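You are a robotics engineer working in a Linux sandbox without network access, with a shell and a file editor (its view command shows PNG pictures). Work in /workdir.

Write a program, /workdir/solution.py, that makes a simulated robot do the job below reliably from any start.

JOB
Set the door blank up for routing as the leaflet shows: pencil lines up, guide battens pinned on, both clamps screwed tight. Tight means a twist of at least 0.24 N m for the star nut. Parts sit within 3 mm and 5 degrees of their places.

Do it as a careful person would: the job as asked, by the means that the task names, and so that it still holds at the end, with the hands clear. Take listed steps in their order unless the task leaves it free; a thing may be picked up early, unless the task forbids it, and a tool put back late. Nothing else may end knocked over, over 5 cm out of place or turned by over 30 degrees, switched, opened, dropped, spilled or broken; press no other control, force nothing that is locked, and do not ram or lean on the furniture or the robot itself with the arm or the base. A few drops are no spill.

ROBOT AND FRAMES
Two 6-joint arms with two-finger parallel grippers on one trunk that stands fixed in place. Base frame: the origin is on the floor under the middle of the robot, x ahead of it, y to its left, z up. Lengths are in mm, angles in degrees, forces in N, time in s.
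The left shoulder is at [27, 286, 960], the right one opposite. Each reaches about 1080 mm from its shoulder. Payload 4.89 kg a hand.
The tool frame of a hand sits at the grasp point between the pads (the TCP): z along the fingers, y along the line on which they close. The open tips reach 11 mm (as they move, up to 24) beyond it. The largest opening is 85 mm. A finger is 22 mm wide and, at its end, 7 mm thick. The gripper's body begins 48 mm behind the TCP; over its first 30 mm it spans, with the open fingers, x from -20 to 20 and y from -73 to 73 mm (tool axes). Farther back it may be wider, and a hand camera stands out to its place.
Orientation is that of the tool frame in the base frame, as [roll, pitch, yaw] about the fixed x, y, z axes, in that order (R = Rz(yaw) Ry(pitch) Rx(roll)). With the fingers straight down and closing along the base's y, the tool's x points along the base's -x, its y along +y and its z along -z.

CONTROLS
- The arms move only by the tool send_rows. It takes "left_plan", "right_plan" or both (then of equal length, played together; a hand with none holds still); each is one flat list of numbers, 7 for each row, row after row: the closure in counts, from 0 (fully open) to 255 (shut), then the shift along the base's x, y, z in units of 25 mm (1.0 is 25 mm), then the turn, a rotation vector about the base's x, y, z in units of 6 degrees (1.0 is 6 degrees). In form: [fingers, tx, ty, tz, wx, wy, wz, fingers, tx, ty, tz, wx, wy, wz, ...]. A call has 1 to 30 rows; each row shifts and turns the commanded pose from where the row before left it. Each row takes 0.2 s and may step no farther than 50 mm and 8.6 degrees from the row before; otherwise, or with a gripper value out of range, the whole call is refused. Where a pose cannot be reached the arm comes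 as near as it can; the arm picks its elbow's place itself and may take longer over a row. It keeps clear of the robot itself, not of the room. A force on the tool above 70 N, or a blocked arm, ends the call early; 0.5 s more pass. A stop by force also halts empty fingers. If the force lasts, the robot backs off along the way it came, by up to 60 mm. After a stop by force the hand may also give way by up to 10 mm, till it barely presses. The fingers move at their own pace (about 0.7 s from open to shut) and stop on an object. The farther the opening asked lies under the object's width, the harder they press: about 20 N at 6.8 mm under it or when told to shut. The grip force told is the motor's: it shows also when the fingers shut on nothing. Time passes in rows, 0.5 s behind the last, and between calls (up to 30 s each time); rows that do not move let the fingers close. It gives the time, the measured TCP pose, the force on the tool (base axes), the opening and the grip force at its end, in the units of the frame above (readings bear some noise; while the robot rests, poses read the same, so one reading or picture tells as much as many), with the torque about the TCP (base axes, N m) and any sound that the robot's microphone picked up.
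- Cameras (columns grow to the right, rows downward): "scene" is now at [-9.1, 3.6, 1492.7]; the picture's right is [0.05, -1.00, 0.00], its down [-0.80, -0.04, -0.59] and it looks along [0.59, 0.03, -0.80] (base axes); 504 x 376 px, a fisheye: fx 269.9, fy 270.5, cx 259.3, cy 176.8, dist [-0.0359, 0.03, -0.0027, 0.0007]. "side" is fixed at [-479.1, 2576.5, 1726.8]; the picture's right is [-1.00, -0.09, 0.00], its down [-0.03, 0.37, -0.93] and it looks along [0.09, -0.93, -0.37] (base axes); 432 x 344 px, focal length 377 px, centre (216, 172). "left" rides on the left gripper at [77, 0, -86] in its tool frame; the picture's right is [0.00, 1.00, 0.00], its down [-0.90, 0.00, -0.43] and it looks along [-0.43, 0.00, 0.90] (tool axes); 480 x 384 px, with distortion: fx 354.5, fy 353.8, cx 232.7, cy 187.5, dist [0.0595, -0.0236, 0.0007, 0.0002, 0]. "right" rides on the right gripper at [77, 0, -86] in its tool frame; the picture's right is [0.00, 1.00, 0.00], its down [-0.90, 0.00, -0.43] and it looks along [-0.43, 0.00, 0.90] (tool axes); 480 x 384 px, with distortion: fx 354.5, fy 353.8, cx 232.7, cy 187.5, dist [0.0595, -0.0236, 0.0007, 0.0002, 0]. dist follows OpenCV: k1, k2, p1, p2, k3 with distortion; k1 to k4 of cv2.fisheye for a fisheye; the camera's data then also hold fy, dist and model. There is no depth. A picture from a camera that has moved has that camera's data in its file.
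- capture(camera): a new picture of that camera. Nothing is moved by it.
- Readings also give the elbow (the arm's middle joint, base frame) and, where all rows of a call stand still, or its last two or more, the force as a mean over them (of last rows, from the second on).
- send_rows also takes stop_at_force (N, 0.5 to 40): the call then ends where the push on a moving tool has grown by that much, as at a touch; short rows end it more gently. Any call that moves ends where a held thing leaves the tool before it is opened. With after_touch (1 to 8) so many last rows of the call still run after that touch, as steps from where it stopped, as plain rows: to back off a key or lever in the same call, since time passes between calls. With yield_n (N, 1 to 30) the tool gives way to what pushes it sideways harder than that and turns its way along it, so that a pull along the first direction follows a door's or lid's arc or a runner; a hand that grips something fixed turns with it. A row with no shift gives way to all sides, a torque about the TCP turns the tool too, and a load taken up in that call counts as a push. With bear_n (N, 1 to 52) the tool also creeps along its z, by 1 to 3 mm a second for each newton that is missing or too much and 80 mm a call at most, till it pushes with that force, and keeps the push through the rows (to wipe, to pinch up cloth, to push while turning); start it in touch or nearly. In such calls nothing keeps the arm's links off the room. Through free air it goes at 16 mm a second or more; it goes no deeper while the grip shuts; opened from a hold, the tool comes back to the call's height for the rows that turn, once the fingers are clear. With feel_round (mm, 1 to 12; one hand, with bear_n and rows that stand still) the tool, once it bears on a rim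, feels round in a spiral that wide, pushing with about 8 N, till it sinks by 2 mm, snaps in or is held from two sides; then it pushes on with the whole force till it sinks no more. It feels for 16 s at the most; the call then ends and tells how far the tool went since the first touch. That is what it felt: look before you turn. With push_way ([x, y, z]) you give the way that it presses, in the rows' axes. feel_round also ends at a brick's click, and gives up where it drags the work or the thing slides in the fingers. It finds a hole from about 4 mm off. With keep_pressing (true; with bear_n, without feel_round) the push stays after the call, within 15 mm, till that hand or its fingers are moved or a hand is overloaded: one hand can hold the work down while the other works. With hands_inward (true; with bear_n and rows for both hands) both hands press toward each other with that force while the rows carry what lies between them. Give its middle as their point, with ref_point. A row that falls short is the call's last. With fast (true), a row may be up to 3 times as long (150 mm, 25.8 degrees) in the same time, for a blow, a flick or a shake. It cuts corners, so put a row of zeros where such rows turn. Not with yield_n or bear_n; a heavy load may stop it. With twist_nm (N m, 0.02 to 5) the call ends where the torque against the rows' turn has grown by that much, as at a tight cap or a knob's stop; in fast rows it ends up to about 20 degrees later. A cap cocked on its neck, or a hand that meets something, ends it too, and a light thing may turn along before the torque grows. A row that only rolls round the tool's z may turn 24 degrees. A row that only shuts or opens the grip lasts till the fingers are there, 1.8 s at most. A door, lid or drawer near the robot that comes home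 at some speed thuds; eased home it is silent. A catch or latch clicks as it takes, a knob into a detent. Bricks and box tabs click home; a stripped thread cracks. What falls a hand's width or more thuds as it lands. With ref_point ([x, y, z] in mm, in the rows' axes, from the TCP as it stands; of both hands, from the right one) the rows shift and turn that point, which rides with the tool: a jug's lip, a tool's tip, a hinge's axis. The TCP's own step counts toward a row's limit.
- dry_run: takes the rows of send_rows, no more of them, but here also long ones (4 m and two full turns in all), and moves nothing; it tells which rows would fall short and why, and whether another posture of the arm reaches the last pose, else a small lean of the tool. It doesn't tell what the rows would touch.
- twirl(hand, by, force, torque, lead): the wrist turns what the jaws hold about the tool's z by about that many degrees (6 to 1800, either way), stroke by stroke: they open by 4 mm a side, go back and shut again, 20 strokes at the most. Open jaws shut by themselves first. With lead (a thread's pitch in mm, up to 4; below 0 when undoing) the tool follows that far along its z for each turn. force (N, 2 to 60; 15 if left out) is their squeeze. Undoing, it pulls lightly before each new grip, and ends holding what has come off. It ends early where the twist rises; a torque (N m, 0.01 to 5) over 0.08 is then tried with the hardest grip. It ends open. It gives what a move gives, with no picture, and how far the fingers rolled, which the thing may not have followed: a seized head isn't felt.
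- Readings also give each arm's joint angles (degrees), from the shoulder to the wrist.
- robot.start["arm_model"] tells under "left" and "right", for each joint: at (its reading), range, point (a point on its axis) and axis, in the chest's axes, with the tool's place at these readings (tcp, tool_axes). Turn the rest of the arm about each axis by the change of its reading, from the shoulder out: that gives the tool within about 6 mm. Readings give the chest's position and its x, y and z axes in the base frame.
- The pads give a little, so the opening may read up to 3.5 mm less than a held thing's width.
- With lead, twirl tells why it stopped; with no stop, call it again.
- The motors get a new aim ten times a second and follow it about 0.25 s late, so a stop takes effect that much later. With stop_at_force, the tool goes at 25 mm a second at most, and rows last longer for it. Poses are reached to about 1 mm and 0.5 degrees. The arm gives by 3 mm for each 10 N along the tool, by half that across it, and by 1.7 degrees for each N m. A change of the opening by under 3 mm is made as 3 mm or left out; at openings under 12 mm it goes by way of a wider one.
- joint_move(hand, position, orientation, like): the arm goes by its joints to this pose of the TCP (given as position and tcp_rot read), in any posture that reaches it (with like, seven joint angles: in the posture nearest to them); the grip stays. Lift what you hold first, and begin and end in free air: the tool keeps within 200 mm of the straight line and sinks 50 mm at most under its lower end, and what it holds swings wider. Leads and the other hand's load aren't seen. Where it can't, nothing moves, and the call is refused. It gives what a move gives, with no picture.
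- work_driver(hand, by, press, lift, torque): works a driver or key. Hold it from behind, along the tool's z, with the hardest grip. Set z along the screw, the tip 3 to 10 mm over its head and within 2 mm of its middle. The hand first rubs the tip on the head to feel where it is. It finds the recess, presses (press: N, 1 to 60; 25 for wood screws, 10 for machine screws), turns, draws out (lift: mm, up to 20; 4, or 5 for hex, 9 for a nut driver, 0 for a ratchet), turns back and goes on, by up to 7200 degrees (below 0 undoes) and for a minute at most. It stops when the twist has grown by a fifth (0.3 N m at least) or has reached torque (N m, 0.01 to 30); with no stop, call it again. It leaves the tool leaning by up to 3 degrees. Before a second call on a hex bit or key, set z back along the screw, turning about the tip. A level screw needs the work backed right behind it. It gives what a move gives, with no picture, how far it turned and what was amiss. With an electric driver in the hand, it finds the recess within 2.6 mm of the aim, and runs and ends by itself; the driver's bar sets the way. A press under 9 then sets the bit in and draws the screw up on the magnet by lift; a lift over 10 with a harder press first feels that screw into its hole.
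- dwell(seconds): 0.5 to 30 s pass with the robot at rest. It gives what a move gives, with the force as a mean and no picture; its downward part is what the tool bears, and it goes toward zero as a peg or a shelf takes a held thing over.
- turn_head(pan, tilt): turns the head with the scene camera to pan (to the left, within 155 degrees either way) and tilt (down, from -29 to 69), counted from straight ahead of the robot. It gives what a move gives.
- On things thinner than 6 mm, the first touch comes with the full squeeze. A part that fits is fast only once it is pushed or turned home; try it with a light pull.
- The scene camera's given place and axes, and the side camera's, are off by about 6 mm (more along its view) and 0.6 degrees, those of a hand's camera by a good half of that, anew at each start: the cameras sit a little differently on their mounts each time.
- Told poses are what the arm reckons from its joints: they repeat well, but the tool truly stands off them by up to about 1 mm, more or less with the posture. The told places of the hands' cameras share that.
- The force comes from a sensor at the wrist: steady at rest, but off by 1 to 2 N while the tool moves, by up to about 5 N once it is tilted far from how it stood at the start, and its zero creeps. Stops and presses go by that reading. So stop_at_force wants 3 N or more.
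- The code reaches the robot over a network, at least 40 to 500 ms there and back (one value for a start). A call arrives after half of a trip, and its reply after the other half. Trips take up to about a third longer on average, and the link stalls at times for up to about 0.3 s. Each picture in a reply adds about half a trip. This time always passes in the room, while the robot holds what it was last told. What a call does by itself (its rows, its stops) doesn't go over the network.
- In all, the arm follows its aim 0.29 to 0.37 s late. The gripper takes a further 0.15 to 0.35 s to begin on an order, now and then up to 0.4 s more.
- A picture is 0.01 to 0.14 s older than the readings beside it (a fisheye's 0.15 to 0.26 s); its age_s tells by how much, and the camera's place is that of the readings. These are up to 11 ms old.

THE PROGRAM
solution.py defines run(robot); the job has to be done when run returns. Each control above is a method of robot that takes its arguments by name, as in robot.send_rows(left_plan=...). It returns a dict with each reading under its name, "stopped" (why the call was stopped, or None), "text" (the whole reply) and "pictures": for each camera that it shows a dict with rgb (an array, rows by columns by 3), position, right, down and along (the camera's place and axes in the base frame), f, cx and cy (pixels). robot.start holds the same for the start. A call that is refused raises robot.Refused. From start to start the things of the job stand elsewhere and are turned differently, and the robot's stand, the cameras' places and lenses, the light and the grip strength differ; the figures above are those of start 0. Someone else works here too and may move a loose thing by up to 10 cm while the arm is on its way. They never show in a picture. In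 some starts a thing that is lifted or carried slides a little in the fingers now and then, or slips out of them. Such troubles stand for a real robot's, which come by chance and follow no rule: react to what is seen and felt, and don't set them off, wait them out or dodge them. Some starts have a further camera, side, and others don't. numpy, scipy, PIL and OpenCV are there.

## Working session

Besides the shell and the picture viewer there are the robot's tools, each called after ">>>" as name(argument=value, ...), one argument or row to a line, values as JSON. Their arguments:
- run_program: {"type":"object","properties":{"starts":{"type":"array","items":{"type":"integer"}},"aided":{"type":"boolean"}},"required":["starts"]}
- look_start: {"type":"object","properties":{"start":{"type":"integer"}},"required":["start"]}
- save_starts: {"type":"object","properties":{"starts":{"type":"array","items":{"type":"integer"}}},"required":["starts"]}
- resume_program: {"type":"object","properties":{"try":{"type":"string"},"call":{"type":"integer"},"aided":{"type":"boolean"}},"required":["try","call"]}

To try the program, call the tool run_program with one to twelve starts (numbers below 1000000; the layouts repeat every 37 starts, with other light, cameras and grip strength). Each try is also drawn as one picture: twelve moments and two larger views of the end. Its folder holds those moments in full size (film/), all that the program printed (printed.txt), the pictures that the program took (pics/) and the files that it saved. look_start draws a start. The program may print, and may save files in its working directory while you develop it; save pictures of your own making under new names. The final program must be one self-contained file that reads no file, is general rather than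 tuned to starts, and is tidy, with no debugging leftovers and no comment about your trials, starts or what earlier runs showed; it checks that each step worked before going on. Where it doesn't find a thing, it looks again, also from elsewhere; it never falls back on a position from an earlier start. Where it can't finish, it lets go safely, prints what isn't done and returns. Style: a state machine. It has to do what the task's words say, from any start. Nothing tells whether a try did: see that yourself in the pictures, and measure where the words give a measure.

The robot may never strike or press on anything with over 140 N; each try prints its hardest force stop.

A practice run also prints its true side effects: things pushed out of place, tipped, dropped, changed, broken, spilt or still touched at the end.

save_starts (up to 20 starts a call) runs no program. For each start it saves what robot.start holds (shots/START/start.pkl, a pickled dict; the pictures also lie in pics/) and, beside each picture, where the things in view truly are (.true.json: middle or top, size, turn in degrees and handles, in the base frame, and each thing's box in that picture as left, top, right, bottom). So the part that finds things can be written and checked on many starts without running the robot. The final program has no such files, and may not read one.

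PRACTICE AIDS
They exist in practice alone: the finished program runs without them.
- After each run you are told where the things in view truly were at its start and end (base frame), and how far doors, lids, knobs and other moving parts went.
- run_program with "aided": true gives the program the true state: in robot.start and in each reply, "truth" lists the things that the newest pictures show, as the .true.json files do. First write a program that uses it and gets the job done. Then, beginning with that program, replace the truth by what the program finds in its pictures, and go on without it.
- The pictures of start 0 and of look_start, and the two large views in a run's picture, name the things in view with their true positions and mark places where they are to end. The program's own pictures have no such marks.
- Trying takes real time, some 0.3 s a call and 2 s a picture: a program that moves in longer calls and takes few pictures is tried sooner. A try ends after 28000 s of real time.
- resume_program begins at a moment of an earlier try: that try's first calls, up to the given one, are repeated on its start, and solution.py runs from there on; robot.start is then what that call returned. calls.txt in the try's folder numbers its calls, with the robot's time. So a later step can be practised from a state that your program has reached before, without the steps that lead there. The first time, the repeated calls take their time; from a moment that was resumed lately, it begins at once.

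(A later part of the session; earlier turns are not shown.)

View /workdir/v/a.png

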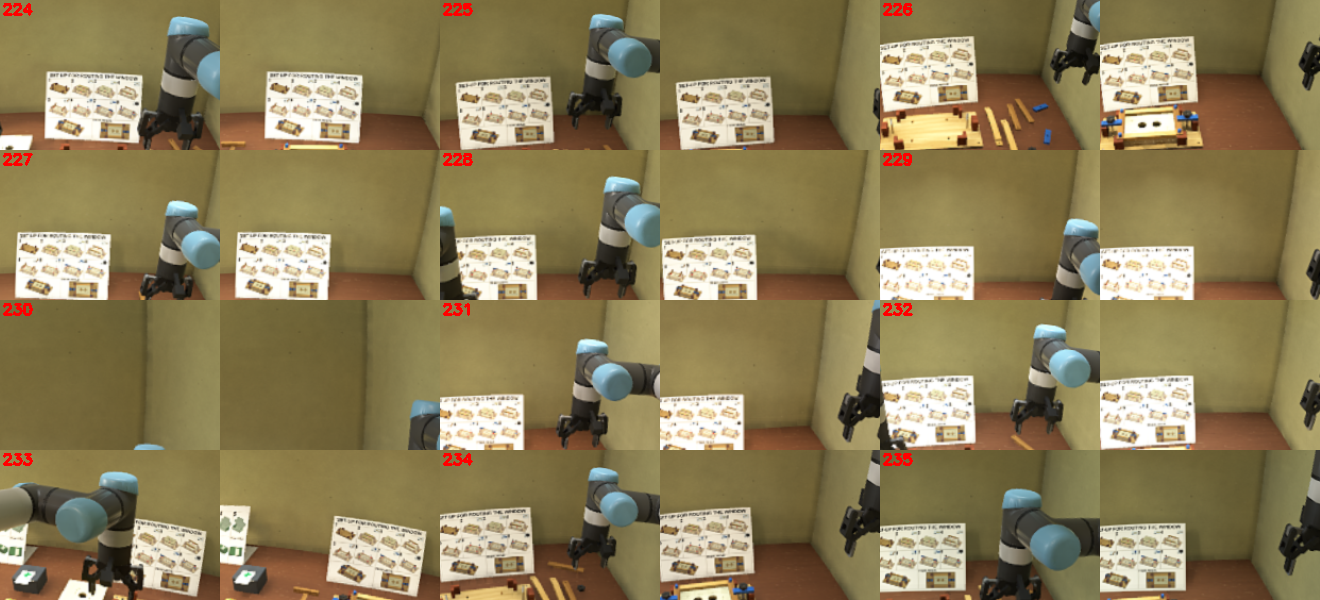

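```bash
cd /workdir && cat src/f_find.py
```

```text
# ---------------------------------------------------------------- finding things

CELL = 2.0
FLAT_KINDS = (DOOR, STRIP, LONG, SHORT, BLOCK, BAR, NUT)
SHANK = np.array([(0, 0, z) for z in range(-21, -2, 2)], float)
ON_TABLE = (6, 6, 0.3, 0, 0, 5)
PIN_AT_REST = (3, 3, 0.3, 0, 0, 8)


def hulls_of(models):
    return [pose(hull) for shape, pose in models for hull in shape.hulls()]


class Mosaic:
    """The views laid on a level plane in cells of 2 mm, leaving out what the fingers and known things cover."""

    def __init__(self, views, z, known=(), grow=1):
        rim = np.vstack([v.on_level([(0, 0), (v.width, 0), (0, v.height), (v.width, v.height)], z) for v in views])
        self.corner = np.maximum(rim[:, :2].min(0), (480, -800)) // CELL * CELL
        far = np.maximum(np.minimum(rim[:, :2].max(0), (1250, 800)), self.corner + 20)
        x, y = np.meshgrid(*(np.arange(a, b, CELL) for a, b in zip(self.corner, far)), indexing="ij")
        points, hulls = np.dstack([x, y, np.full_like(x, z)]), hulls_of(known)
        self.views, self.points, self.pixels, self.weights = views, points, [], []
        for view in views:
            pixels = view.project(points)
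            free = sample((~(view.hidden | view.silhouette(hulls, grow))).astype(np.float32), pixels) > 0.9
            self.pixels.append(pixels)
            self.weights.append((free & view.inside(pixels)) * unit(view.camera.p - points)[..., 2] ** 16)
        self.seen = sum(self.weights) > 0

    def layers(self, colour):
        return [sample(v.colours[colour].astype(np.float32), pixels) for v, pixels in zip(self.views, self.pixels)]

    def share(self, colour):
        """How much of each cell has this colour, with the most upright views counting most."""
        total = sum(w * layer for w, layer in zip(self.weights, self.layers(colour)))
        return (total / np.maximum(sum(self.weights), 1e-30)).astype(np.float32)

    def place(self, cell):
        return self.corner + CELL * np.asarray(cell, float)


def rectangles(mosaic, kind, limit, within=True):
    """Places (x, y, yaw) where a patch of the kind's size and colour stands free, the best first."""
    both = np.dstack([mosaic.share(kind.colour) * within, mosaic.seen]).astype(np.float32)
    if both[..., 0].sum() < 0.4 * kind.size[0] * kind.size[1] / CELL ** 2:
        return []
    length, width = (max(1, int(s / CELL) - 3) for s in kind.size[:2])
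    ends, sides = (int(s / 2 / CELL) + 3 for s in kind.size[:2])
    side, found = int(np.hypot(*both.shape[:2])), []
    for yaw in np.arange(0, min(kind.period, 180), np.clip(500 / kind.size[0], 2, 15)):
        spin = turn("z", yaw)[:2, :2]
        shift = np.array(both.shape[:2]) / 2 - spin @ (side / 2, side / 2)
        turned = cv2.warpAffine(both, np.c_[spin[::-1, ::-1], shift[::-1]], (side, side), flags=cv2.WARP_INVERSE_MAP)
        filled, seen = cv2.split(cv2.blur(turned, (width, length)))
        across, along = cv2.blur(turned[..., 0], (width, 2)), cv2.blur(turned[..., 0], (2, length))
        border = (np.maximum(np.roll(across, ends, 0), np.roll(across, -ends, 0))
                  + np.maximum(np.roll(along, sides, 1), np.roll(along, -sides, 1)))
        score = (filled / np.maximum(seen, 0.55) - 0.4 * border + 0.2 * (seen - 1)).astype(np.float32)
        for _ in range(limit):
            _, best, _, (column, row) = cv2.minMaxLoc(score)
            if best < 0.45:
                break
            found.append((best, *mosaic.place(spin @ (row, column) + shift), yaw))
            score[max(0, row - ends):row + ends, max(0, column - sides):column + sides] = 0
    kept = []
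    for _, x, y, yaw in sorted(found, reverse=True):
        if not any((np.abs(flat(a, b, 0, c).local((x, y, 0))[:2]) < kind.size[:2] * 0.6).all() for a, b, c in kept):
            kept.append((x, y, yaw))
    return kept[:limit]


def nearest_views(views, point, count=3):
    """Those views that show the point best."""
    showing = [v for v in views if v.inside(v.project(point), -40)]
    return sorted(showing, key=lambda v: norm(v.project(point) - (v.width / 2, v.height * 0.4)))[:count]


def ranked(things):
    return sorted(things, key=lambda thing: -thing.support)


def fit_at(kind, place, views, known, spread):
    """The best fit of a kind among the ways in which it may rest on a place."""
    poses = [place * rest for rest in kind.rests]
    fits = [fit_pose(kind.shape, pose, views, spread, known, 7.0, place) for pose in poses[:4]]
    if max(support for _, support in fits) < 0.75:
        poses = sorted(poses[4:], key=lambda pose: -sum(Trace(view, kind.shape, pose, reach=3).clearness for view in views))
        fits += [fit_pose(kind.shape, pose, views, spread, known, 7.0, place) for pose in poses[:16]]
    return Thing(kind, *max(fits, key=lambda fit: fit[1]))


def rival_support(fit, views, known):
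    """A batten that has fallen over looks much like the other kind: how well that fits at either of its ends."""
    rival = {LONG: SHORT, SHORT: LONG}.get(fit.kind.proper)
    if rival is None or fit.kind in ORDER:
        return 0.0
    shift = (LONG.size[0] - SHORT.size[0]) / 2
    return max(fit_at(rival, fit.pose * flat(side * shift, 0, 0), views, known, ON_TABLE).support for side in SIGNS)


def flat_fits(kind, views, bench):
    """The things of a kind that lie on the table (the door: on its rest) besides the known, the best first."""
    level, known, fits, found = bench.table + (REST.size[2] if kind is DOOR else 0), bench.models(), [], []
    merit = lambda fit: fit.support + 0.1 * (fit.kind is kind)
    for outline in (kind, *(posture for posture in kind.postures if posture.size[1] < kind.size[1])):
        if sum(fit.support > 0.85 for fit in fits) < bench.missing(kind):
            mosaic = Mosaic(views, level + 0.7 * outline.size[2], known)
            for x, y, yaw in rectangles(mosaic, outline, kind.count + 2, bench.on_table(mosaic.points)):
                place = flat(x, y, level, yaw)
                near = nearest_views(views, place.p)
                best = max((fit_at(posture, place, near, known, ON_TABLE) for posture in kind.postures), key=merit)
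                if best.support > rival_support(best, near, known) + 0.03:
                    fits.append(best)
    for fit in sorted(fits, key=merit, reverse=True):
        if (fit.support > (0.55 if fit.kind is kind else 0.7) and colour_share(fit, views, known)[0] > 0.3
                and all(norm(fit.pose.p - other.pose.p) > 12 for other in found)):
            found.append(fit)
    return found


def pin_pose(head, yaw, rise):
    """A pin with its head's middle here and its shank rising by so many degrees."""
    return Pose(head, turn("z", yaw) @ turn("y", 90 + rise)) * Pose((0, 0, -7))


def lying_pin_fits(head, views, bench):
    """Fits of a pin that lies on its head here, for the directions in which a shank stands out most."""
    poses = [pin_pose(head, yaw, 0) for yaw in range(0, 360, 6)]
    lines = np.array([[pose(SHANK + (0, y, 0)) for y in (-5.5, 0, 5.5)] for pose in poses])
    contrast = np.zeros(len(poses))
    for view in views:
        pixels = view.project(lines)
        left, middle, right = np.moveaxis(sample(view.tone, pixels), 1, 0)
        contrast += (np.minimum(norm(middle - left), norm(middle - right)).clip(0, 0.5) * view.shows(pixels).all(1)).mean(1)
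    peaks = (contrast >= np.maximum(np.roll(contrast, 1), np.roll(contrast, -1))) & (contrast > 0.7 * contrast.max())
    fits = []
    for i in [i for i in np.argsort(-contrast) if peaks[i] and contrast[i] > 0.07 * len(views)][:3]:
        propped = [pin_pose(head, 6 * i, rise) for rise in range(0, 52, 2)]
        free = ~bench.fills(np.array([pose(SHANK) for pose in propped]) - 3 * UP).any(1)
        fits += [fit_pose(PIN.shape, propped[k], views, PIN_AT_REST, bench.models(), 4.5, flat(*head))
                 for k in {0, free.argmax()}]
    return [(pose, support) for pose, support in fits if bench.fills(pose(SHANK)).mean() < 0.3]


def leans(pose, bench):
    """Whether a pin can stand like this: its tip on something, its head against something, and clear of both."""
    collar = np.array([(11 * np.cos(a), 11 * np.sin(a), z) for a in np.arange(12) * np.pi / 6 for z in (-4, 7)])
    return (bench.fills(pose((0, 0, -26)) - 6 * UP) and bench.fills(pose(collar)).any()
            and not bench.fills(pose(SHANK) + UP).any())


def leaning_pin_fits(head, views, bench):
    """Fits of a pin that holds its head up here."""
    poses = [pin_pose(head, yaw, rise) for rise in range(-84, -11, 12)
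             for yaw in np.arange(0, 360, 14 / np.cos(np.radians(rise)))]
    poses = sorted((pose for pose in poses if leans(pose, bench)),
                   key=lambda pose: -sum(Trace(view, PIN.shape, pose, reach=2).clearness for view in views))
    fits = [fit_pose(PIN.shape, pose, views, (3, 3, 3, 6, 6, 0), bench.models(), 4.5, pose * Pose((0, 0, 7)))
            for pose in poses[:5]]
    return [(pose, support - 0.1) for pose, support in fits if pose.lean < 75 and leans(pose, bench)]


def pin_fits(view, centre, views, bench):
    """Fits of a pin to a blue patch: lying on something level, or where the other views show blue too."""
    ray = np.array([view.on_level(centre, bench.table + height)[0] for height in np.arange(7, 90, 2.0)])
    heads = [view.on_level(centre, level + 7)[0] for level in (bench.table, *(bench.jig.p[2] + np.array([0, 18, 30, 46])))]
    heads = [h for h in heads if bench.fills(h - 9 * UP) and not bench.fills(h)] or heads[:1]
    showing = lambda head: [v for v in nearest_views(views, head) if v.shows(v.project(head))]
    fits = [fit for head in heads for fit in lying_pin_fits(head, showing(head), bench)]
    votes = sum(sample(v.colours["blue"].astype(np.float32), v.project(ray)) * v.shows(v.project(ray)) for v in views)
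    agreed = ray[votes > votes.max() - 0.5]
    if max((fit[1] for fit in fits), default=0) < 0.7 and np.ptp(agreed[:, 2]) < 45 and agreed[:, 2].mean() > bench.table + 13:
        fits += leaning_pin_fits(agreed.mean(0), showing(agreed.mean(0)), bench)
    return fits


def head_centres(view, bench):
    """Pixels at which the view may show the head of an unknown pin; a large patch may be several that touch."""
    known = hulls_of(t.model for t in bench.things if t.kind.colour == "blue")
    count, labels = cv2.connectedComponents((view.colours["blue"] & ~view.hidden & ~view.silhouette(known, 2)).astype(np.uint8))
    for label in range(1, count):
        pixels = np.argwhere(labels == label)[:, ::-1].astype(float)
        point = view.on_level(pixels.mean(0), bench.table + 7)[0]
        area = len(pixels) * (norm(point - view.camera.p) / view.K[0, 0]) ** 2
        if 70 < area < 750 and bench.on_table(point):
            pixels = pixels[np.argsort(pixels @ np.linalg.eigh(np.cov(pixels.T))[1][:, 1])]
            for heads in range(1 + int(area / 450), 2 + int(area / 270)):
                yield from (part.mean(0) for part in np.array_split(pixels, heads))


def find_pins(views, bench):
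    """The pins that the views show besides the known ones, the best first."""
    fits, pins = [], []
    for view in views:
        for centre in head_centres(view, bench):
            sure = [pose((0, 0, 7)) for pose, support in fits if support > 0.7]
            if all(norm(view.on_level(centre, head[2])[0] - head) > 9 for head in sure):
                fits += sorted(pin_fits(view, centre, views, bench), key=lambda fit: fit[1])[-1:]
    for pose, support in sorted(fits, key=lambda fit: -fit[1]):
        head = pose((0, 0, 7))
        if support > 0.45 and all(norm(view.on_level(view.project(head), other[2])[0] - other) > 10
                                  for other in (pin.pose((0, 0, 7)) for pin in pins) for view in nearest_views(views, head, 1)):
            pins.append(Thing(PIN, pose, support))
    return pins


def find_jig(views, table):
    """The jig's pose, from its board's size and its edges; None where no view shows it.

    Each view judges a place by itself, as the cameras' mounts are not yet known well."""
    fit = lambda pose, some: fit_pose(JIG.shape, pose, some, (10, 10, 10, 0, 0, 3), reach=14.0)
    jigs = []
    for x, y, yaw in rectangles(Mosaic(views, table + BOARD), JIG, 9):
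        starts = [flat(x, y, table + BOARD, wrap(yaw, 180)) * flat(*shift, 0)
                  for shift in ((0, 0), (0, 20), (0, -20), (16, 0), (-16, 0))]
        pose, _ = max((fit(start, views) for start in starts), key=lambda found: found[1])
        supports = [fit(pose, [view])[1] for view in nearest_views(views, pose.p)]
        jigs.append(Thing(JIG, pose, sum(supports) / max(2, len(supports))))
    return next((jig.pose for jig in ranked(jigs) if jig.support > 0.6), None)


def calibrate(views, jig):
    """The camera's true mount on the hand and the jig's pose, from views of the jig and of the hand's own pads."""
    spread, random, fits = np.array([3, 3, 3, 0.4, 0.4, 0.4, 6, 6, 6, 0, 0, 2]), np.random.default_rng(0), []
    while len(fits) < 8 and all(support < 0.83 for support, _ in fits):
        x = random.normal(0, spread / 2) * bool(fits)
        for width, widths in passes(20.0) + passes(10.0) + passes(3.0):
            for view in views:
                view.remount(MOUNT.nudged(x))
            on_jig = [t for t in (Trace(v, JIG.shape, jig.nudged(x[6:]), reach=width) for v in views) if t.count]
            on_pads = [Trace(v, finger_shape(v.opening), v.tool, reach=1.5 * width, masked=False) for v in views[-2:]]

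            def shifts(values):
                mount, pose = MOUNT.nudged(values), jig.nudged(values[6:])
                return ([t.shift(pose, t.view.tool * mount) for t in on_jig]
                        + [t.shift(t.view.tool, t.view.tool * mount) for t in on_pads])

            x, matched = settle_edges(on_jig + on_pads, shifts, x, spread, widths)
        fits.append((float(matched.mean()), x))
    support, x = max(fits, key=lambda fit: fit[0])
    for view in views:
        view.remount(MOUNT.nudged(x))
    return MOUNT.nudged(x), jig.nudged(x[6:]), support


def table_edge(views, table, axis):
    """The least x (axis 0) or y (axis 1) at which the views show table."""
    mosaic = Mosaic(views, table)
    counts = cv2.erode((mosaic.share("table") > 0.5).astype(np.uint8), np.ones((5, 5), np.uint8)).sum(1 - axis)
    wide = np.flatnonzero(counts * CELL > 80)
    return mosaic.corner[axis] + CELL * (wide[0] - 2) if len(wide) else None


def patches(mask, size):
    """The connected patches of a mask, leaving out whatever is narrower than so many cells."""
    count, labels = cv2.connectedComponents(cv2.morphologyEx(mask, cv2.MORPH_OPEN, np.ones((size, size), np.uint8)))
    return (labels == label for label in range(1, count))


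def map_clutter(views, bench):
    """Heights for whatever else stands on the table: small things count as low, a wide board as leaning back.

    Pictures printed on the board may have the table's colour, so the gaps in it are filled."""
    mosaic = Mosaic(views, bench.table, bench.models(), grow=4)
    bare = np.any([(layer < 0.5) & (w > 0) for layer, w in zip(mosaic.layers("any"), mosaic.weights)], 0)
    other = (mosaic.seen & ~bare).astype(np.uint8)
    first = np.maximum((np.array([bench.front + 8, bench.wall + 24]) - mosaic.corner) // CELL, 0).astype(int)
    other[:first[0]] = other[:, :first[1]] = 0
    heights, board = np.zeros((2,) + other.shape, np.float32)
    for patch in patches(other, 5):
        heights[patch] = 85 if patch.sum() * CELL ** 2 > 5000 else 25
    for patch in patches(cv2.morphologyEx(other, cv2.MORPH_CLOSE, np.ones((4, 4), np.uint8)), 5):
        if patch.any(0).sum() * CELL > 250:
            cv2.fillConvexPoly(board, cv2.convexHull(np.argwhere(patch)[:, ::-1].astype(np.int32)), 1)
    to_map = np.c_[np.eye(2) * CELL, (mosaic.corner - MAP_CORNER)[::-1]]
    heights, board = (cv2.warpAffine(layer, to_map, MAP_SIZE[::-1], flags=cv2.INTER_NEAREST) for layer in (heights, board))
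    bench.backdrop = np.maximum.accumulate(board, 0) > 0
    bench.clutter = np.where(bench.backdrop, np.minimum(2.4 * np.cumsum(bench.backdrop, 0), 280), heights).astype(np.float32)


def find_things(views, bench, kinds):
    """Adds to the bench's things those of these kinds that the views show besides the known ones."""
    for kind in kinds:
        missing = bench.missing(kind)
        if missing > 0:
            found = find_pins(views, bench) if kind is PIN else flat_fits(kind, views, bench)
            bench.things += found[:missing]


def colour_share(thing, views, others):
    """How much of the thing's top the views show, and how much of that has its colour."""
    points = thing.pose(thing.kind.patch)
    seen, coloured = np.zeros(len(points), bool), np.zeros(len(points), bool)
    for view in views:
        pixels = view.project(points)
        shown = view.shows(pixels)
        for shape, pose in others:
            shown &= ~shape.hides(pose, points, view.camera.p)
        seen |= shown
        coloured |= shown & (sample(view.colours[thing.kind.colour].astype(np.float32), pixels) > 0.5)
    return seen.mean(), coloured.sum() / max(1, seen.sum())


def shows_pencil_lines(door, views):
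    """Whether the long sides of the window stand out dark on the door's upper face."""
    bands = np.array([[(x, side * 32 + across, DOOR.size[2]) for across in (-4, -1, 0, 1, 4)]
                      for x in range(-60, 61, 5) for side in SIGNS])
    contrasts = []
    for view in views:
        pixels = view.project(door.pose(bands))
        tones = sample(view.tone, pixels).mean(2)[view.shows(pixels).all(1)]
        contrasts += list(tones[:, [0, -1]].mean(1) - tones[:, 1:-1].min(1))
    return len(contrasts) > 10 and np.median(contrasts) > 0.05


def refit(thing, views, bench):
    """Brings a loose thing's pose and posture up to date; tells whether it still lies about there.

    The hand's shadow may hide a thing's colour, so little of that is asked for where the edges match well."""
    kind, rest = thing.kind, bench.without(thing)
    others = rest.models()
    if kind is PIN:
        fits = [Thing(PIN, *fit_pose(PIN.shape, thing.pose, views, PIN_AT_REST, others, 4.5, flat(*thing.pose((0, 0, 7)))))]
        fits += [pin.doubted(0.05) for pin in find_pins(views, rest) if norm(pin.pose.p - thing.pose.p) < 15]
    else:
        fit = lambda posture, pose: Thing(posture, *fit_pose(posture.shape, pose, views, ON_TABLE, others, 7.0, flat(*pose.p)))
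        fits = [fit(kind, thing.pose)]
        if fits[0].support < 0.85:
            fits += [fit(other, thing.pose * spin).doubted(0.15) for other in kind.proper.postures for spin in other.rests[:4]
                     if other is not kind]
    fits = [fit for fit in ranked(fits) if fit.support > (0.45 if fit.kind is kind else 0.73)
            and colour_share(fit, views, others)[1] > (0.1 if fit.support > 0.88 else 0.6)
            and rival_support(fit, views, others) < fit.support + 0.15]
    if fits:
        thing.kind, thing.pose = fits[0].kind, fits[0].pose
    return bool(fits)


def refresh(views, bench, wanted=None):
    """Follows the loose things in view; returns those that have gone from their places."""
    gone = []
    for thing in bench.loose():
        seen, coloured = colour_share(thing, views, bench.without(thing).models())
        if (seen > 0.6 or thing is wanted) and not refit(thing, views, bench) and (coloured < 0.85 or thing is wanted):
            gone.append(thing)
    bench.things = [t for t in bench.things if t not in gone or t.kind is REST]
    find_things(views, bench, FLAT_KINDS + (PIN,))
    return gone


def fit_in_hand(kind, view, known, others=()):
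    """The pose of a held thing and how well it matches: about as known, or slid and turned between the pads."""
    y, z = view.tool.R[:, 1], known.R[:, 2]
    if kind is PIN:
        middle, firm, free = known((0, 0, 7)), (0.2, 0.4, 1.0, 3.0, 0.5, 0), (1.5, 0.4, 2.0, 3.0, 6.0, 0)
        slides = itertools.product((0,), (0,), range(-4, 9, 2), (-3, 0, 3), range(-48, 49, 6), (0,))
    else:
        middle, firm, free = view.tool((0, 0, 16)), (2.0, 0.4, 1.0, 0.6, 1.0, 0.7), (3.0, 0.4, 2.0, 0.6, 3.0, 0.7)
        slides = itertools.product(range(-8, 9, 2), (0,), (-9, -5, -1, 3), (0,), range(-18, 19, 4), (0,))
    x = unit(cross(y, z))
    pivot = Pose(middle, np.c_[x, cross(z, x), z])
    moved = lambda change: (pivot.nudged(change) * pivot.inv() * known, pivot.nudged(change))
    stays = [moved((0, 0, 0, swing, 0, 0)) for swing in ((0, -3, 3) if kind is PIN else (0,))]
    best = max((fit_pose(kind.shape, pose, [view], firm, others, 5.0, at) for pose, at in stays), key=lambda fit: fit[1])
    if best[1] < 0.9:
        starts = sorted(map(moved, slides), key=lambda start: -Trace(view, kind.shape, start[0], others, 1.5).clearness)
        fits = [fit_pose(kind.shape, pose, [view], free, others, 4.0, at) for pose, at in starts[:6]]
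        slid = max(fits, key=lambda fit: fit[1])
        if slid[1] > best[1] + {PIN: 0.12, NUT: 0.3}.get(kind, 0.06):
            return slid
    return best


# ---------------------------------------------------------------- finding a part that has fallen

def edge_field(view, bench):
    """The direction of the edges over the table, as a doubled angle's cosine and sine, leaving out those of known things."""
    dy, dx = np.gradient(view.tone, axis=(0, 1))
    field = np.dstack([(dx * dx - dy * dy).sum(2), (2 * dx * dy).sum(2)]) / ((dx * dx + dy * dy).sum(2) + 0.07 ** 2)[..., None]
    pixels, known = np.indices((view.width, view.height)).T, bench.models()
    elsewhere = ~bench.on_table(view.on_level(pixels, bench.table), 0).reshape(view.hidden.shape)
    explained = cv2.dilate(elsewhere.astype(np.uint8), np.ones((15, 15), np.uint8)) | view.hidden
    for model in known:
        trace = Trace(view, *model, known, 0.0)
        for pixel, normal in zip(trace.pixels, trace.normals):
            ends = [tuple((pixel + side * 2.5 * normal[::-1] * [1, -1]).round().astype(int)) for side in SIGNS]
            cv2.line(explained, *ends, 1, 4)
    return (field * (1 - explained)[..., None]).astype(np.float32)


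def resting_states(kind, relief, places, inset):
    """For rows (x, y, yaw): rows (x, y, z, yaw, pitch, roll) of the part lying as low as it can on what is there."""
    u, v = (np.linspace(-1, 1, int(size / 9) + 2, dtype=np.float32) * (size / 2 - inset) for size in kind.size[:2])
    c, s = (f(np.radians(places[:, 2]))[:, None, None] for f in (np.cos, np.sin))
    cells = map_cells(places[:, None, None, :2] + np.stack([c * u[:, None] - s * v, s * u[:, None] + c * v], -1))
    under = relief.layers[2][cells[..., 0], cells[..., 1]]
    slopes = np.float32([0] + [side * a for a in (0.03, 0.06, 0.1, 0.15, 0.21, 0.28, 0.37, 0.5, 0.7) for side in SIGNS])
    along = np.stack([(under - a * u[:, None]).max(1) for a in slopes], 1)
    heights = np.stack([(along - b * v).max(2) for b in slopes], 2) + 2 * (np.abs(slopes)[:, None] + np.abs(slopes))
    a, b = np.unravel_index(heights.reshape(len(places), -1).argmin(1), heights.shape[1:])
    return np.c_[places[:, :2], relief.bench.table + heights.min((1, 2)), places[:, 2],
                 np.degrees(np.arctan(np.c_[-slopes[a], slopes[b]]))]


def edge_match(kind, states, views, fields):
    """How well the edges of the part's top meet edges in the views, for each row of states."""
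    top = np.flatnonzero(kind.shape.points[:, 2] > 0.49 * kind.size[2])
    top = top[np.linspace(0, len(top) - 1, 60).astype(int)]
    turns = Rotation.from_euler("ZYX", states[:, 3:], degrees=True).as_matrix().transpose(0, 2, 1)
    points, tangents = kind.shape.points[top] @ turns + states[:, None, :3], kind.shape.tangents[top] @ turns
    match = np.zeros(len(states))
    for view, field in zip(views, fields):
        pixels = view.project(points)
        x, y = np.moveaxis(unit(view.project(points + tangents) - pixels + 1e-9), 2, 0)
        match -= ((sample(field, pixels) * np.dstack([x * x - y * y, 2 * x * y])).sum(2) * view.inside(pixels)).mean(1)
    return match


def lies_still(thing, relief):
    """Whether a thing can lie so: sunk into nothing, and borne on both sides of its middle."""
    kind, pose = thing.kind, thing.pose
    borne = kind.skin[relief.gaps(pose(kind.skin), 4) < 5, 0]
    return relief.bench.fills(pose(kind.core)).mean() < 0.1 and borne.min(initial=99) < 8 and borne.max(initial=-99) > -8


def find_fallen(kind, views, bench, near, spread):
    """Fits of a part that lies anyhow, on the jig or on other things, within about the spread (mm) of a pose."""
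    random, relief, known = np.random.default_rng(0), Relief(bench), bench.models()
    fields = [edge_field(view, bench) for view in views]
    blurred = lambda width: [cv2.GaussianBlur(field, (0, 0), width) for field in fields]
    coarse, states = blurred(3.5), []
    for scale, inset in itertools.product(np.linspace(0.1, 1, int(spread / 9)) * spread, (1.0, 6.0)):
        places = random.normal((*near.p[:2], near.yaw), scale * np.array([1, 1, 110 / kind.size[0]]), (2000, 3))
        places[::2, 2] += 180
        places[::3, 2] += random.uniform(0, 360, len(places[::3]))
        batch = resting_states(kind, relief, places, inset)
        states.append(batch[np.argsort(-edge_match(kind, batch, views, coarse))[:8]])
    states = np.vstack(states)
    step = np.array([3, 3, 4, 250 / kind.size[0], 350 / kind.size[0], min(4, 200 / kind.size[1])])
    for width in (3.5, 3.0, 2.5, 2.0, 2.0, 1.5, 1.5, 1.0):
        tries = states[:, None] + random.normal(0, step * width / 3, (len(states), 40, 6)) * (np.arange(40) > 0)[:, None]
        match = edge_match(kind, tries.reshape(-1, 6), views, blurred(width)).reshape(len(states), -1)
        states = tries[np.arange(len(states)), match.argmax(1)][np.argsort(-match.max(1))[:max(12, len(states) * 2 // 3)]]
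    poses = [Pose(state[:3], Rotation.from_euler("ZYX", state[3:], degrees=True).as_matrix()) for state in states]
    things = [Thing(kind, *fit_pose(kind.shape, pose, views, (4, 4, 4, 4, 4, 4), known, 6.0)) for pose in poses]
    return [thing for thing in things if lies_still(thing, relief) and colour_share(thing, views, known)[1] > 0.6]


def locate(postures, views, bench, near, spread):
    """Fits of a part that is not among the known things and lies in one of these postures, round about a pose."""
    if postures[0] is PIN:
        return find_pins(views, bench)
    found = flat_fits(postures[0], views, bench)
    if not found or found[0].support < 0.85:
        found += [thing.doubted(0.05) for posture in postures for thing in find_fallen(posture, views, bench, near, spread)]
    return ranked(found)
```

```bash
cd /workdir && cat src/c_view.py src/d_parts.py
```

```text
# ---------------------------------------------------------------- pictures and model fitting

class View:
    """A hand camera's picture, with the pose of the tool and the camera."""

    def __init__(self, picture, arm):
        self.rgb = picture["rgb"].astype(np.float32)
        self.height, self.width = self.rgb.shape[:2]
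        self.K = np.array([[picture["f"], 0, picture["cx"]], [0, picture["fy"], picture["cy"]], [0, 0, 1.0]])
        self.dist = np.array(picture["dist"], float)
        self.tone = cv2.GaussianBlur(np.log(self.rgb + 20.0), (0, 0), 0.6)
        self.level = cv2.GaussianBlur(self.rgb, (0, 0), 0.6)
        u, _, vt = np.linalg.svd(np.array([picture["right"], picture["down"], picture["along"]], float).T)
        self.tool = Pose(arm.pose.p, u @ vt @ MOUNT.R.T)
        self.hand, self.opening = arm.hand, arm.opening
        self.remount(arm.mount)

    def remount(self, mount):
        self.camera = self.tool * mount
        pieces = [self.tool(piece * [1, side, 1]) for side in (-1, 1) for piece in finger_pieces(self.opening)]
        self.hidden = self.silhouette(pieces, 3)

    def silhouette(self, hulls, grow):
        """The pixels that these convex solids cover, widened by so many."""
        mask = np.zeros((self.height, self.width), np.uint8)
        for hull in hulls:
            cv2.fillConvexPoly(mask, cv2.convexHull(self.project(hull).round().astype(np.int32)), 1)
        return cv2.dilate(mask, np.ones((2 * grow + 1,) * 2, np.uint8)) > 0

    @cached_property
    def colours(self):
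        """Masks of the table and of the parts' colours, told from the table's own hue and brightness."""
        logs = np.log(cv2.GaussianBlur(self.rgb, (0, 0), 1.0) + 6.0)
        tones = np.dstack([logs[..., 0] - logs[..., 1], logs[..., 1] - logs[..., 2], logs[..., 1]])
        brown = (tones[..., 0] > tones[..., 1]) & (tones[..., 0] > 0.2) & ~self.hidden
        table = np.median(tones[brown], 0) if brown.mean() > 0.05 else (0.5, 0.3, np.median(tones[..., 2]) - 0.9)
        red, yellow, light = np.moveaxis(tones - table, 2, 0)
        blue = red + yellow + tones[..., 0] + tones[..., 1] < -1.12
        wood = ((yellow - red > 0.2) & (yellow > -0.1) & (light > -0.1)) | ((light > 0.6) & ~blue)
        dark = (red < -0.18) & ((yellow < -0.08) | (light < -0.5)) & ~blue & (light < 0.45)
        return {"table": (np.abs(red) < 0.2) & (np.abs(yellow) < 0.2) & (light < 0.6),
                "wood": wood, "blue": blue, "dark": dark, "any": wood | blue | dark}

    def project(self, points, camera=None):
        q, k = (camera or self.camera).local(points), self.dist
        x, y = q[..., 0] / np.maximum(q[..., 2], 1.0), q[..., 1] / np.maximum(q[..., 2], 1.0)
        r2 = np.minimum(x * x + y * y, 1.2)
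        gain = 1 + r2 * (k[0] + r2 * (k[1] + r2 * k[4]))
        a = x * gain + 2 * k[2] * x * y + k[3] * (r2 + 2 * np.minimum(x * x, 1.2))
        b = y * gain + 2 * k[3] * x * y + k[2] * (r2 + 2 * np.minimum(y * y, 1.2))
        return np.clip(np.stack([a * self.K[0, 0] + self.K[0, 2], b * self.K[1, 1] + self.K[1, 2]], -1), -3e3, 3e3)

    def on_level(self, pixels, z):
        """Where the rays through these pixels meet the height z."""
        pixels = np.asarray(pixels, float).reshape(-1, 1, 2)
        rays = np.c_[cv2.undistortPoints(pixels, self.K, self.dist).reshape(-1, 2), np.ones(len(pixels))] @ self.camera.R.T
        return self.camera.p + rays * ((z - self.camera.p[2]) / np.minimum(rays[:, 2], -1e-3))[:, None]

    def inside(self, pixels, margin=2):
        u, v = pixels[..., 0], pixels[..., 1]
        return (u > margin) & (v > margin) & (u < self.width - 1 - margin) & (v < self.height - 1 - margin)

    def shows(self, pixels, margin=2):
        ok = self.inside(pixels, margin)
        at = np.where(ok[..., None], pixels, 0).round().astype(int)
        return ok & ~self.hidden[at[..., 1], at[..., 0]]


def sample(image, pixels):
    grid = np.asarray(pixels, np.float32).reshape(len(pixels), -1, 2)
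    values = cv2.remap(image, grid[..., 0], grid[..., 1], cv2.INTER_LINEAR, borderMode=cv2.BORDER_REPLICATE)
    return values.reshape(pixels.shape[:-1] + image.shape[2:])


class Shape:
    """A model: solid boxes and upright rods, and the edges that pictures show of it."""

    def __init__(self):
        self.boxes, self.rods, self.flanks = [], [], []
        self.points, self.tangents = np.zeros((0, 3)), np.zeros((0, 3))

    def add_edge(self, points, tangents):
        self.points = np.vstack([self.points, points])
        self.tangents = np.vstack([self.tangents, np.broadcast_to(tangents, points.shape)])

    def line(self, a, b, spacing=3.0):
        a, b = np.array(a, float), np.array(b, float)
        count = max(3, int(norm(b - a) / spacing))
        self.add_edge(a + np.linspace(0, 1, count + 2)[1:-1, None] * (b - a), unit(b - a))

    def outline(self, corners, z, spacing=3.0):
        for a, b in zip(corners, corners[1:] + corners[:1]):
            self.line((*a, z), (*b, z), spacing)

    def ring(self, x, y, z, radius, count=16):
        t = np.arange(count) * 2 * np.pi / count
        points = np.c_[x + radius * np.cos(t), y + radius * np.sin(t), np.full(count, z)]
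        self.add_edge(points, unit(np.roll(points, -1, 0) - np.roll(points, 1, 0)))

    def prism(self, corners, height, spacing=3.0):
        self.outline(corners, height, spacing)
        self.outline(corners, 0, 2 * spacing)
        for corner in corners:
            self.line((*corner, 0), (*corner, height), spacing)

    def solid(self, xs, ys, zs):
        self.boxes.append(np.sort([xs, ys, zs], axis=1).astype(float).T)

    def rod(self, x, y, zs, radius):
        self.rods.append((np.array([x, y], float), zs, radius))

    def flank(self, x, y, zs, radii):
        """An upright cylinder or cone, of which pictures show the two sides."""
        heights = np.arange(zs[0] + 0.5, zs[1], 1.0)
        slope = (radii[1] - radii[0]) / (zs[1] - zs[0])
        self.flanks.append((np.array([x, y], float), heights, np.interp(heights, zs, radii), slope))

    def edges(self, eye):
        """Edge points and tangents as seen from eye."""
        points, tangents = [self.points], [self.tangents]
        for middle, heights, radii, slope in self.flanks:
            towards = eye[:2] - middle
            sine = np.clip((radii[0] + slope * (eye[2] - heights[0])) / max(norm(towards), 1e-6), -0.99, 0.99)
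            for side in (-1, 1):
                outward = unit(sine * towards + side * np.sqrt(1 - sine ** 2) * towards[::-1] * [-1, 1])
                points.append(np.c_[middle + radii[:, None] * outward, heights])
                tangents.append(np.tile(unit(np.r_[slope * outward, 1.0]), (len(heights), 1)))
        return np.vstack(points), np.vstack(tangents)

    def hulls(self):
        """The corners of each solid."""
        t = np.arange(12) * np.pi / 6
        return ([np.array(list(itertools.product(*box.T))) for box in self.boxes]
                + [np.array([(*(middle + radius * np.array([np.cos(a), np.sin(a)])), z) for a in t for z in zs])
                   for middle, zs, radius in self.rods])

    def hides(self, pose, points, eye, grow=-0.15):
        """Which points the solids, grown by so much, hide from the eye."""
        points, eye = pose.local(points), pose.local(eye)
        ray = eye - points
        ray[np.abs(ray) < 1e-9] = 1e-9
        spans = []
        for low, high in self.boxes:
            a, b = (low - grow - points) / ray, (high + grow - points) / ray
            spans.append((np.minimum(a, b).max(1), np.maximum(a, b).min(1)))
        for middle, zs, radius in self.rods:
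            offset, length = points[:, :2] - middle, (ray[:, :2] ** 2).sum(1)
            nearest = -(offset * ray[:, :2]).sum(1) / length
            half = np.sqrt(np.maximum(nearest ** 2 - ((offset ** 2).sum(1) - (radius + grow) ** 2) / length, 0))
            a, b = (zs[0] - grow - points[:, 2]) / ray[:, 2], (zs[1] + grow - points[:, 2]) / ray[:, 2]
            spans.append((np.maximum(nearest - half, np.minimum(a, b)), np.minimum(nearest + half, np.maximum(a, b))))
        return np.any([(near < far) & (far > 0) & (near < 1) for near, far in spans] + [np.zeros(len(ray), bool)], 0)


def rectangle(half_x, half_y):
    return [(-half_x, -half_y), (half_x, -half_y), (half_x, half_y), (-half_x, half_y)]


class Trace:
    """The visible edge points of a shape in a view, with the picture's contrast across each of them."""

    STEP = 0.5

    def __init__(self, view, shape, pose, others=(), reach=4.0, masked=True):
        eye = view.camera.p
        points, tangents = shape.edges(pose.local(eye))
        placed = pose(points)
        pixels = view.project(placed)
        along = view.project(pose(points + tangents)) - pixels
        length = norm(along)
        scale = view.K[0, 0] / norm(placed - eye)
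        keep = (view.shows if masked else view.inside)(pixels) & (length > 0.25 * scale) & ~shape.hides(pose, placed, eye)
        for other, where in others:
            keep[keep] = ~other.hides(where, placed[keep], eye)
        self.view, self.points, self.pixels = view, points[keep], pixels[keep]
        self.count, self.lengthwise = int(keep.sum()), np.abs(tangents[keep, 0]) > 0.9999
        along = along[keep] / length[keep, None]
        self.normals = along[:, ::-1] * [1, -1]
        self.offsets = np.arange(-reach - 1, reach + 1.01, self.STEP)
        if self.count == 0:
            self.contrast = self.slope = np.zeros((0, len(self.offsets)))
            return
        grid = self.pixels[:, None] + self.offsets[:, None] * self.normals[:, None]
        self.contrast, self.slope = (
            np.linalg.norm(np.gradient(sum(sample(image, grid + t * along[:, None]) for t in (-1.2, 0, 1.2)) / 3,
                                       self.STEP, axis=1), axis=2) * view.inside(grid, 0)
            for image in (view.tone, view.level))

    @property
    def clearness(self):
        """How clearly, on the whole, the picture has an edge near each point."""
        best = self.contrast.max(1)
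        return (best / (best + 0.12)).sum() / (self.count + 10)

    def peaks(self, expected, width):
        """For each point the offset of the clearest edge near the expected one, and its weight."""
        c, s, rows = self.contrast, self.slope, np.arange(self.count)
        peak = (s[:, 1:-1] >= s[:, :-2]) & (s[:, 1:-1] > s[:, 2:])
        clear = c[:, 1:-1] / (c[:, 1:-1] + 0.12)
        merit = peak * clear * np.exp(-0.5 * ((self.offsets[1:-1] - expected[:, None]) / width) ** 2)
        best = merit.argmax(1) + 1
        a, b, d = s[rows, best - 1], s[rows, best], s[rows, best + 1]
        found = self.offsets[best] + self.STEP * np.clip(0.5 * (a - d) / np.minimum(a - 2 * b + d, -1e-6), -0.5, 0.5)
        return found, np.clip((c[rows, best] - 0.02) / 0.08, 0, 1) * (merit.max(1) > 0)

    def shift(self, pose, camera=None):
        """How far across the edges the points move in the picture when the shape stands at pose."""
        return ((self.view.project(pose(self.points), camera) - self.pixels) * self.normals).sum(1)


def settle_edges(traces, shifts, x, spread, widths):
    """Robust least squares on parameters x with prior spreads about zero; shifts(x) gives each trace's edge shifts."""
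    x, spread = x.copy(), np.asarray(spread, float)
    free = np.flatnonzero(spread > 0)
    base = np.concatenate(shifts(x))
    jacobian = np.stack([(np.concatenate(shifts(x + np.eye(len(x))[i] * 0.05)) - base) / 0.05 for i in free], 1)
    for width in widths:
        expected = shifts(x)
        found, weight = (np.concatenate(v) for v in zip(*[t.peaks(e, 1.5 * width) for t, e in zip(traces, expected)]))
        miss = found - np.concatenate(expected)
        for _ in range(2):
            w = weight / (1 + (miss / width) ** 2) ** 2 / 0.6 ** 2
            normal = jacobian.T @ (jacobian * w[:, None]) + np.diag(spread[free] ** -2.0)
            step = np.linalg.solve(normal, jacobian.T @ (w * miss) - x[free] / spread[free] ** 2)
            x[free] += step
            miss = miss - jacobian @ step
    return x, weight * (np.abs(miss) < 1.0)


def passes(reach):
    """Search widths (pixels) of the passes of a fit, from coarse to fine."""
    return [(r, (r / 2.2, r / 3, r / 4)) for r in (reach * 0.55 ** k for k in range(5)) if r > 4] + [(3, (1.4, 1, 0.7, 0.5))]


def fit_pose(shape, pose, views, spread, others=(), reach=6.0, pivot=None):
    """The pose near the given one at which the shape's edges match the views, and the share of them that do.

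    The spread tells how freely it may shift and turn, in its own axes or in those of a pivot. Edges along the
    shape's length and across it count alike, so that a long thing cannot match at a wrong place along itself."""
    pivot = pivot or pose
    x, attached = np.zeros(6), pivot.inv() * pose
    for width, widths in passes(reach):
        traces = [t for t in (Trace(view, shape, pivot.nudged(x) * attached, others, width) for view in views) if t.count]
        if sum(t.count for t in traces) < 15:
            return pose, 0.0
        x, matched = settle_edges(traces, lambda v: [t.shift(pivot.nudged(v) * attached) for t in traces], x, spread, widths)
    lengthwise = np.concatenate([t.lengthwise for t in traces])
    shares = [matched[group].mean() for group in (lengthwise, ~lengthwise) if group.sum() >= 8]
    return pivot.nudged(x) * attached, float(np.mean(shares)) * min(1.0, len(matched) / 40)


# ---------------------------------------------------------------- the jig and its parts
# The jig's frame lies at the middle of its board's top, with the studs on its y axis.
# A part's frame lies at the middle of its underside, with x along its length; a pin's under its head.

BOARD = 15.0
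SIGNS = (-1, 1)


def jig_shape():
    shape = Shape()
    shape.solid((-103.8, 103.8), (-194.8, 194.8), (-BOARD, 0))
    shape.outline(rectangle(103.8, 194.8), 0, 5.0)
    for b in SIGNS:
        for a in SIGNS:
            stop = (85.8, 120.8), (63.1, 120.8), (63.1, 133.8), (98.8, 133.8), (98.8, 98.1), (85.8, 98.1)
            shape.prism([(a * x, b * y) for x, y in stop], 41.5, 2.0)
            shape.solid((a * 63.1, a * 98.8), (b * 120.8, b * 133.8), (0, 41.5))
            shape.solid((a * 85.8, a * 98.8), (b * 98.1, b * 133.8), (0, 41.5))
            shape.ring(a * 88.2, b * 180.1, 0, 3.5, 8)
            shape.rod(a * 57, b * 70, (0, 10), 4.0)
        shape.prism([(x, b * 175 + y) for x, y in rectangle(21.9, 10.8)], 45.8, 2.0)
        shape.solid((-21.9, 21.9), (b * 164.2, b * 185.8), (0, 45.8))
        shape.rod(0, b * 146, (0, 74), 3.95)
        shape.flank(0, b * 146, (48, 70), (3.95, 3.95))
        shape.ring(0, b * 146, 73.8, 3.15)
    return shape


def finger_shape(opening):
    """The sharp edges of the pads, in the tool's frame."""
    shape, tip = Shape(), tip_reach(opening) - 1.7
    for side in SIGNS:
        inner, outer = side * (opening / 2 - 0.5), side * (opening / 2 + 7.7)
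        shape.line((9.64, inner, tip), (9.64, outer, tip), 0.8)
        shape.line((-6.6, inner, tip), (6.6, inner, tip), 0.7)
        shape.line((-9.64, inner, tip - 4), (-9.64, inner, tip - 25), 1.0)
        shape.line((9.64, outer, tip), (9.64, outer, tip - 5), 0.8)
    return shape


def slab(length, width, height, holes=(), radius=0.0):
    shape = Shape()
    shape.solid((-length / 2, length / 2), (-width / 2, width / 2), (0, height))
    shape.prism(rectangle(length / 2, width / 2), height, 3.0 if length > 100 else 2.0)
    for x, y in holes:
        shape.ring(x, y, height, radius, 24)
    return shape


def door_shape():
    shape = slab(240, 170, 12, rectangle(108, 73), 3.1)
    for a in SIGNS:
        shape.ring(a * 28, 0, 12, 17.8, 60)
    return shape


def batten_shape(length, laps_low):
    """A batten with a half lap and a hole at each end."""
    shape, end, shoulder = Shape(), length / 2, length / 2 - 24.8
    shape.solid((-shoulder, shoulder), (-12, 12), (0, 16))
    shape.solid((-end, end), (-12, 12), (0, 8) if laps_low else (8, 16))
    shape.outline(rectangle(shoulder if laps_low else end, 12), 16, 3.0 if laps_low else 2.5)
    shape.outline(rectangle(end if laps_low else shoulder, 12), 0, 6.0)
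    for a in SIGNS:
        shape.ring(a * (end - 12), 0, 8 if laps_low else 16, 3.6, 24)
        if laps_low:
            shape.outline([(a * (end - 12.4) + x, y) for x, y in rectangle(12.4, 12)], 8, 2.0)
    return shape


def edgewise_shape(length, lap_side):
    """A batten on its edge, with its underside toward -y."""
    shape, end, shoulder = Shape(), length / 2, length / 2 - 24.8
    shape.solid((-shoulder, shoulder), (-8, 8), (0, 24))
    shape.solid((-end, end), (0, 8 * lap_side), (0, 24))
    half = [(end, 8 * lap_side), (end, 0), (shoulder, 0), (shoulder, -8 * lap_side)]
    shape.prism(half + [(-x, y) for x, y in half[::-1]], 24, 2.0)
    return shape


def rest_shape():
    shape = Shape()
    shape.solid((-77, 77), (-10, 10), (0, 14))
    for a in SIGNS:
        shape.solid((a * 77, a * 92), (-55, 55), (0, 22))
        shape.prism([(a * 84.5 + x, y) for x, y in rectangle(7.5, 55)], 22)
    return shape


def nut_shape(hub_up):
    shape, star = Shape(), (1, 10) if hub_up else (10, 19)
    shape.rod(0, 0, (0, 19), 9.0)
    shape.rod(0, 0, star, 14.0)
    for a in np.arange(6) * np.pi / 3:
        shape.rod(13.5 * np.cos(a), 13.5 * np.sin(a), star, 4.2)
    for z in (star[0] - 0.5, star[1] + 0.6):
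        shape.ring(0, 0, z, 16.3 + 1.9 * np.cos(np.arange(72) * np.pi / 6), 72)
    for radius in (4.2, 9.0) if hub_up else ():
        shape.ring(0, 0, 20, radius, int(5 * radius))
    return shape


def pin_shape():
    shape = Shape()
    shape.rod(0, 0, (0, 12.5), 7.0)
    shape.rod(0, 0, (12.5, 14), 5.5)
    shape.rod(0, 0, (-21.5, 0), 3.0)
    shape.rod(0, 0, (-26, -21.5), 1.0)
    for zs, radii in (((0, 12.5), (7, 7)), ((-21.5, -0.5), (3, 3)), ((-26, -21.5), (1, 3))):
        shape.flank(0, 0, zs, radii)
    shape.ring(0, 0, 0, 7.0, 40)
    shape.ring(0, 0, 14, 5.5, 36)
    shape.ring(0, 0, -26, 1.0, 10)
    return shape


class Kind:
    """A kind of thing: its size as it lies, its model, its colour and, for the job's parts, where they belong.

    A part that has fallen over counts as a kind of its own, one of the postures of the proper kind."""

    def __init__(self, name, size, shape, colour, count=1, seats=(), period=180, lying=Pose()):
        self.name, self.size, self.shape, self.colour = name, np.array(size, float), shape, colour
        self.count, self.seats, self.period, self.lying = count, list(seats), period, lying
        self.proper, self.postures, self.righted = self, [self], None
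        self.rests = [flat(0, 0, 0, yaw) for yaw in {60: (0, 15, 30, 45), 180: (0,), 360: (0, 180)}[period]]
        self.corners = np.vstack(shape.hulls())
        self.skin = box_skin(*zip(self.corners.min(0), self.corners.max(0)), 12.0)
        tops = [box_skin(*zip(low[:2] + 4, high[:2] - 4), (high[2],) * 2, 5.0) for low, high in shape.boxes]
        _, (low, high), radius = max(shape.rods, key=lambda rod: rod[2], default=(0, (0, 0), 0))
        self.patch = np.vstack(tops or [box_skin(*[(-radius / 3, radius / 3)] * 2, (low + 4, high - 2), 2.0)])
        self.core = np.vstack([box_skin(*zip(hull.min(0) + 3.5, hull.max(0) - 3.5), 6.0) for hull in shape.hulls()[:2]])

    def tipped(self, axis, degrees):
        """Its pose when it is turned so far and set down on the origin."""
        corners = self.corners @ turn(axis, degrees).T
        return Pose((*-corners[:, :2].mean(0), -corners[:, 2].min()), turn(axis, degrees))

    def add_posture(self, size, shape, period, righting):
        """A way to lie from which it has to be turned about an axis by so many degrees."""
        kind = Kind(self.name, size, shape, self.colour, self.count, period=period)
        kind.proper, kind.righted = self, kind.tipped(*righting)
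        self.postures.append(kind)


JIG = Kind("jig", (207.6, 389.6, 0), jig_shape(), "wood")
STRIP = Kind("backing strip", (238, 56, 18), slab(238, 56, 18, [(-70, 0), (70, 0)], 4.75), "wood", 2,
             [flat(x, 0, 0, 90) for x in (57, -57)])
DOOR = Kind("door blank", (240, 170, 12), door_shape(), "wood", 1, [flat(0, 0, 18, 90)])
LONG = Kind("long batten", (240, 24, 16), batten_shape(240, True), "wood", 2, [flat(x, 0, 30, 90) for x in (73, -73)])
SHORT = Kind("short batten", (170, 24, 16), batten_shape(170, False), "wood", 2, [flat(0, y, 30) for y in (108, -108)])
PIN = Kind("guide pin", (40, 14, 14), pin_shape(), "blue", 4, [flat(x, y, 46) for x in (73, -73) for y in (-108, 108)],
           period=360, lying=Pose((0, 0, 7), turn("y", 90)))
BAR = Kind("clamp bar", (80, 24, 12), slab(80, 24, 12, [(0, 0)], 4.75), "blue", 2, [flat(0, y, 46, 90) for y in (146, -146)])
NUT = Kind("star nut", (34, 34, 20), nut_shape(False), "dark", 2, [flat(0, y, 58) for y in (146, -146)], period=60)
BLOCK = Kind("pin block", (140, 40, 22), slab(140, 40, 22), "wood")
REST = Kind("door rest", (184, 110, 22), rest_shape(), "wood")
ORDER = (STRIP, DOOR, LONG, SHORT, PIN, BAR, NUT)

STRIP.add_posture((238, 18, 56), slab(238, 18, 56), 180, ("x", 45))
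LONG.add_posture((240, 24, 16), batten_shape(240, False), 180, ("y", 180))
LONG.add_posture((240, 16, 24), edgewise_shape(240, -1), 360, ("x", 45))
SHORT.add_posture((170, 24, 16), batten_shape(170, True), 180, ("y", 180))
SHORT.add_posture((170, 16, 24), edgewise_shape(170, 1), 360, ("x", 45))
BAR.add_posture((80, 12, 24), slab(80, 12, 24), 180, ("x", 42))
NUT.add_posture((34, 34, 20), nut_shape(True), 60, ("y", -107))
NUT.rests += [flat(0, 0, 0, yaw) * NUT.tipped("y", 47) * spin for yaw in range(0, 360, 20) for spin in NUT.rests]


class Thing:
    """A thing on the bench. Support tells how well pictures match it; seat is its place in the jig, once it is there."""

    def __init__(self, kind, pose, support=0.0):
        self.kind, self.pose, self.support, self.seat = kind, pose, support, None

    def doubted(self, amount):
        return Thing(self.kind, self.pose, self.support - amount)

    @property
    def model(self):
        return self.kind.shape, self.pose
```

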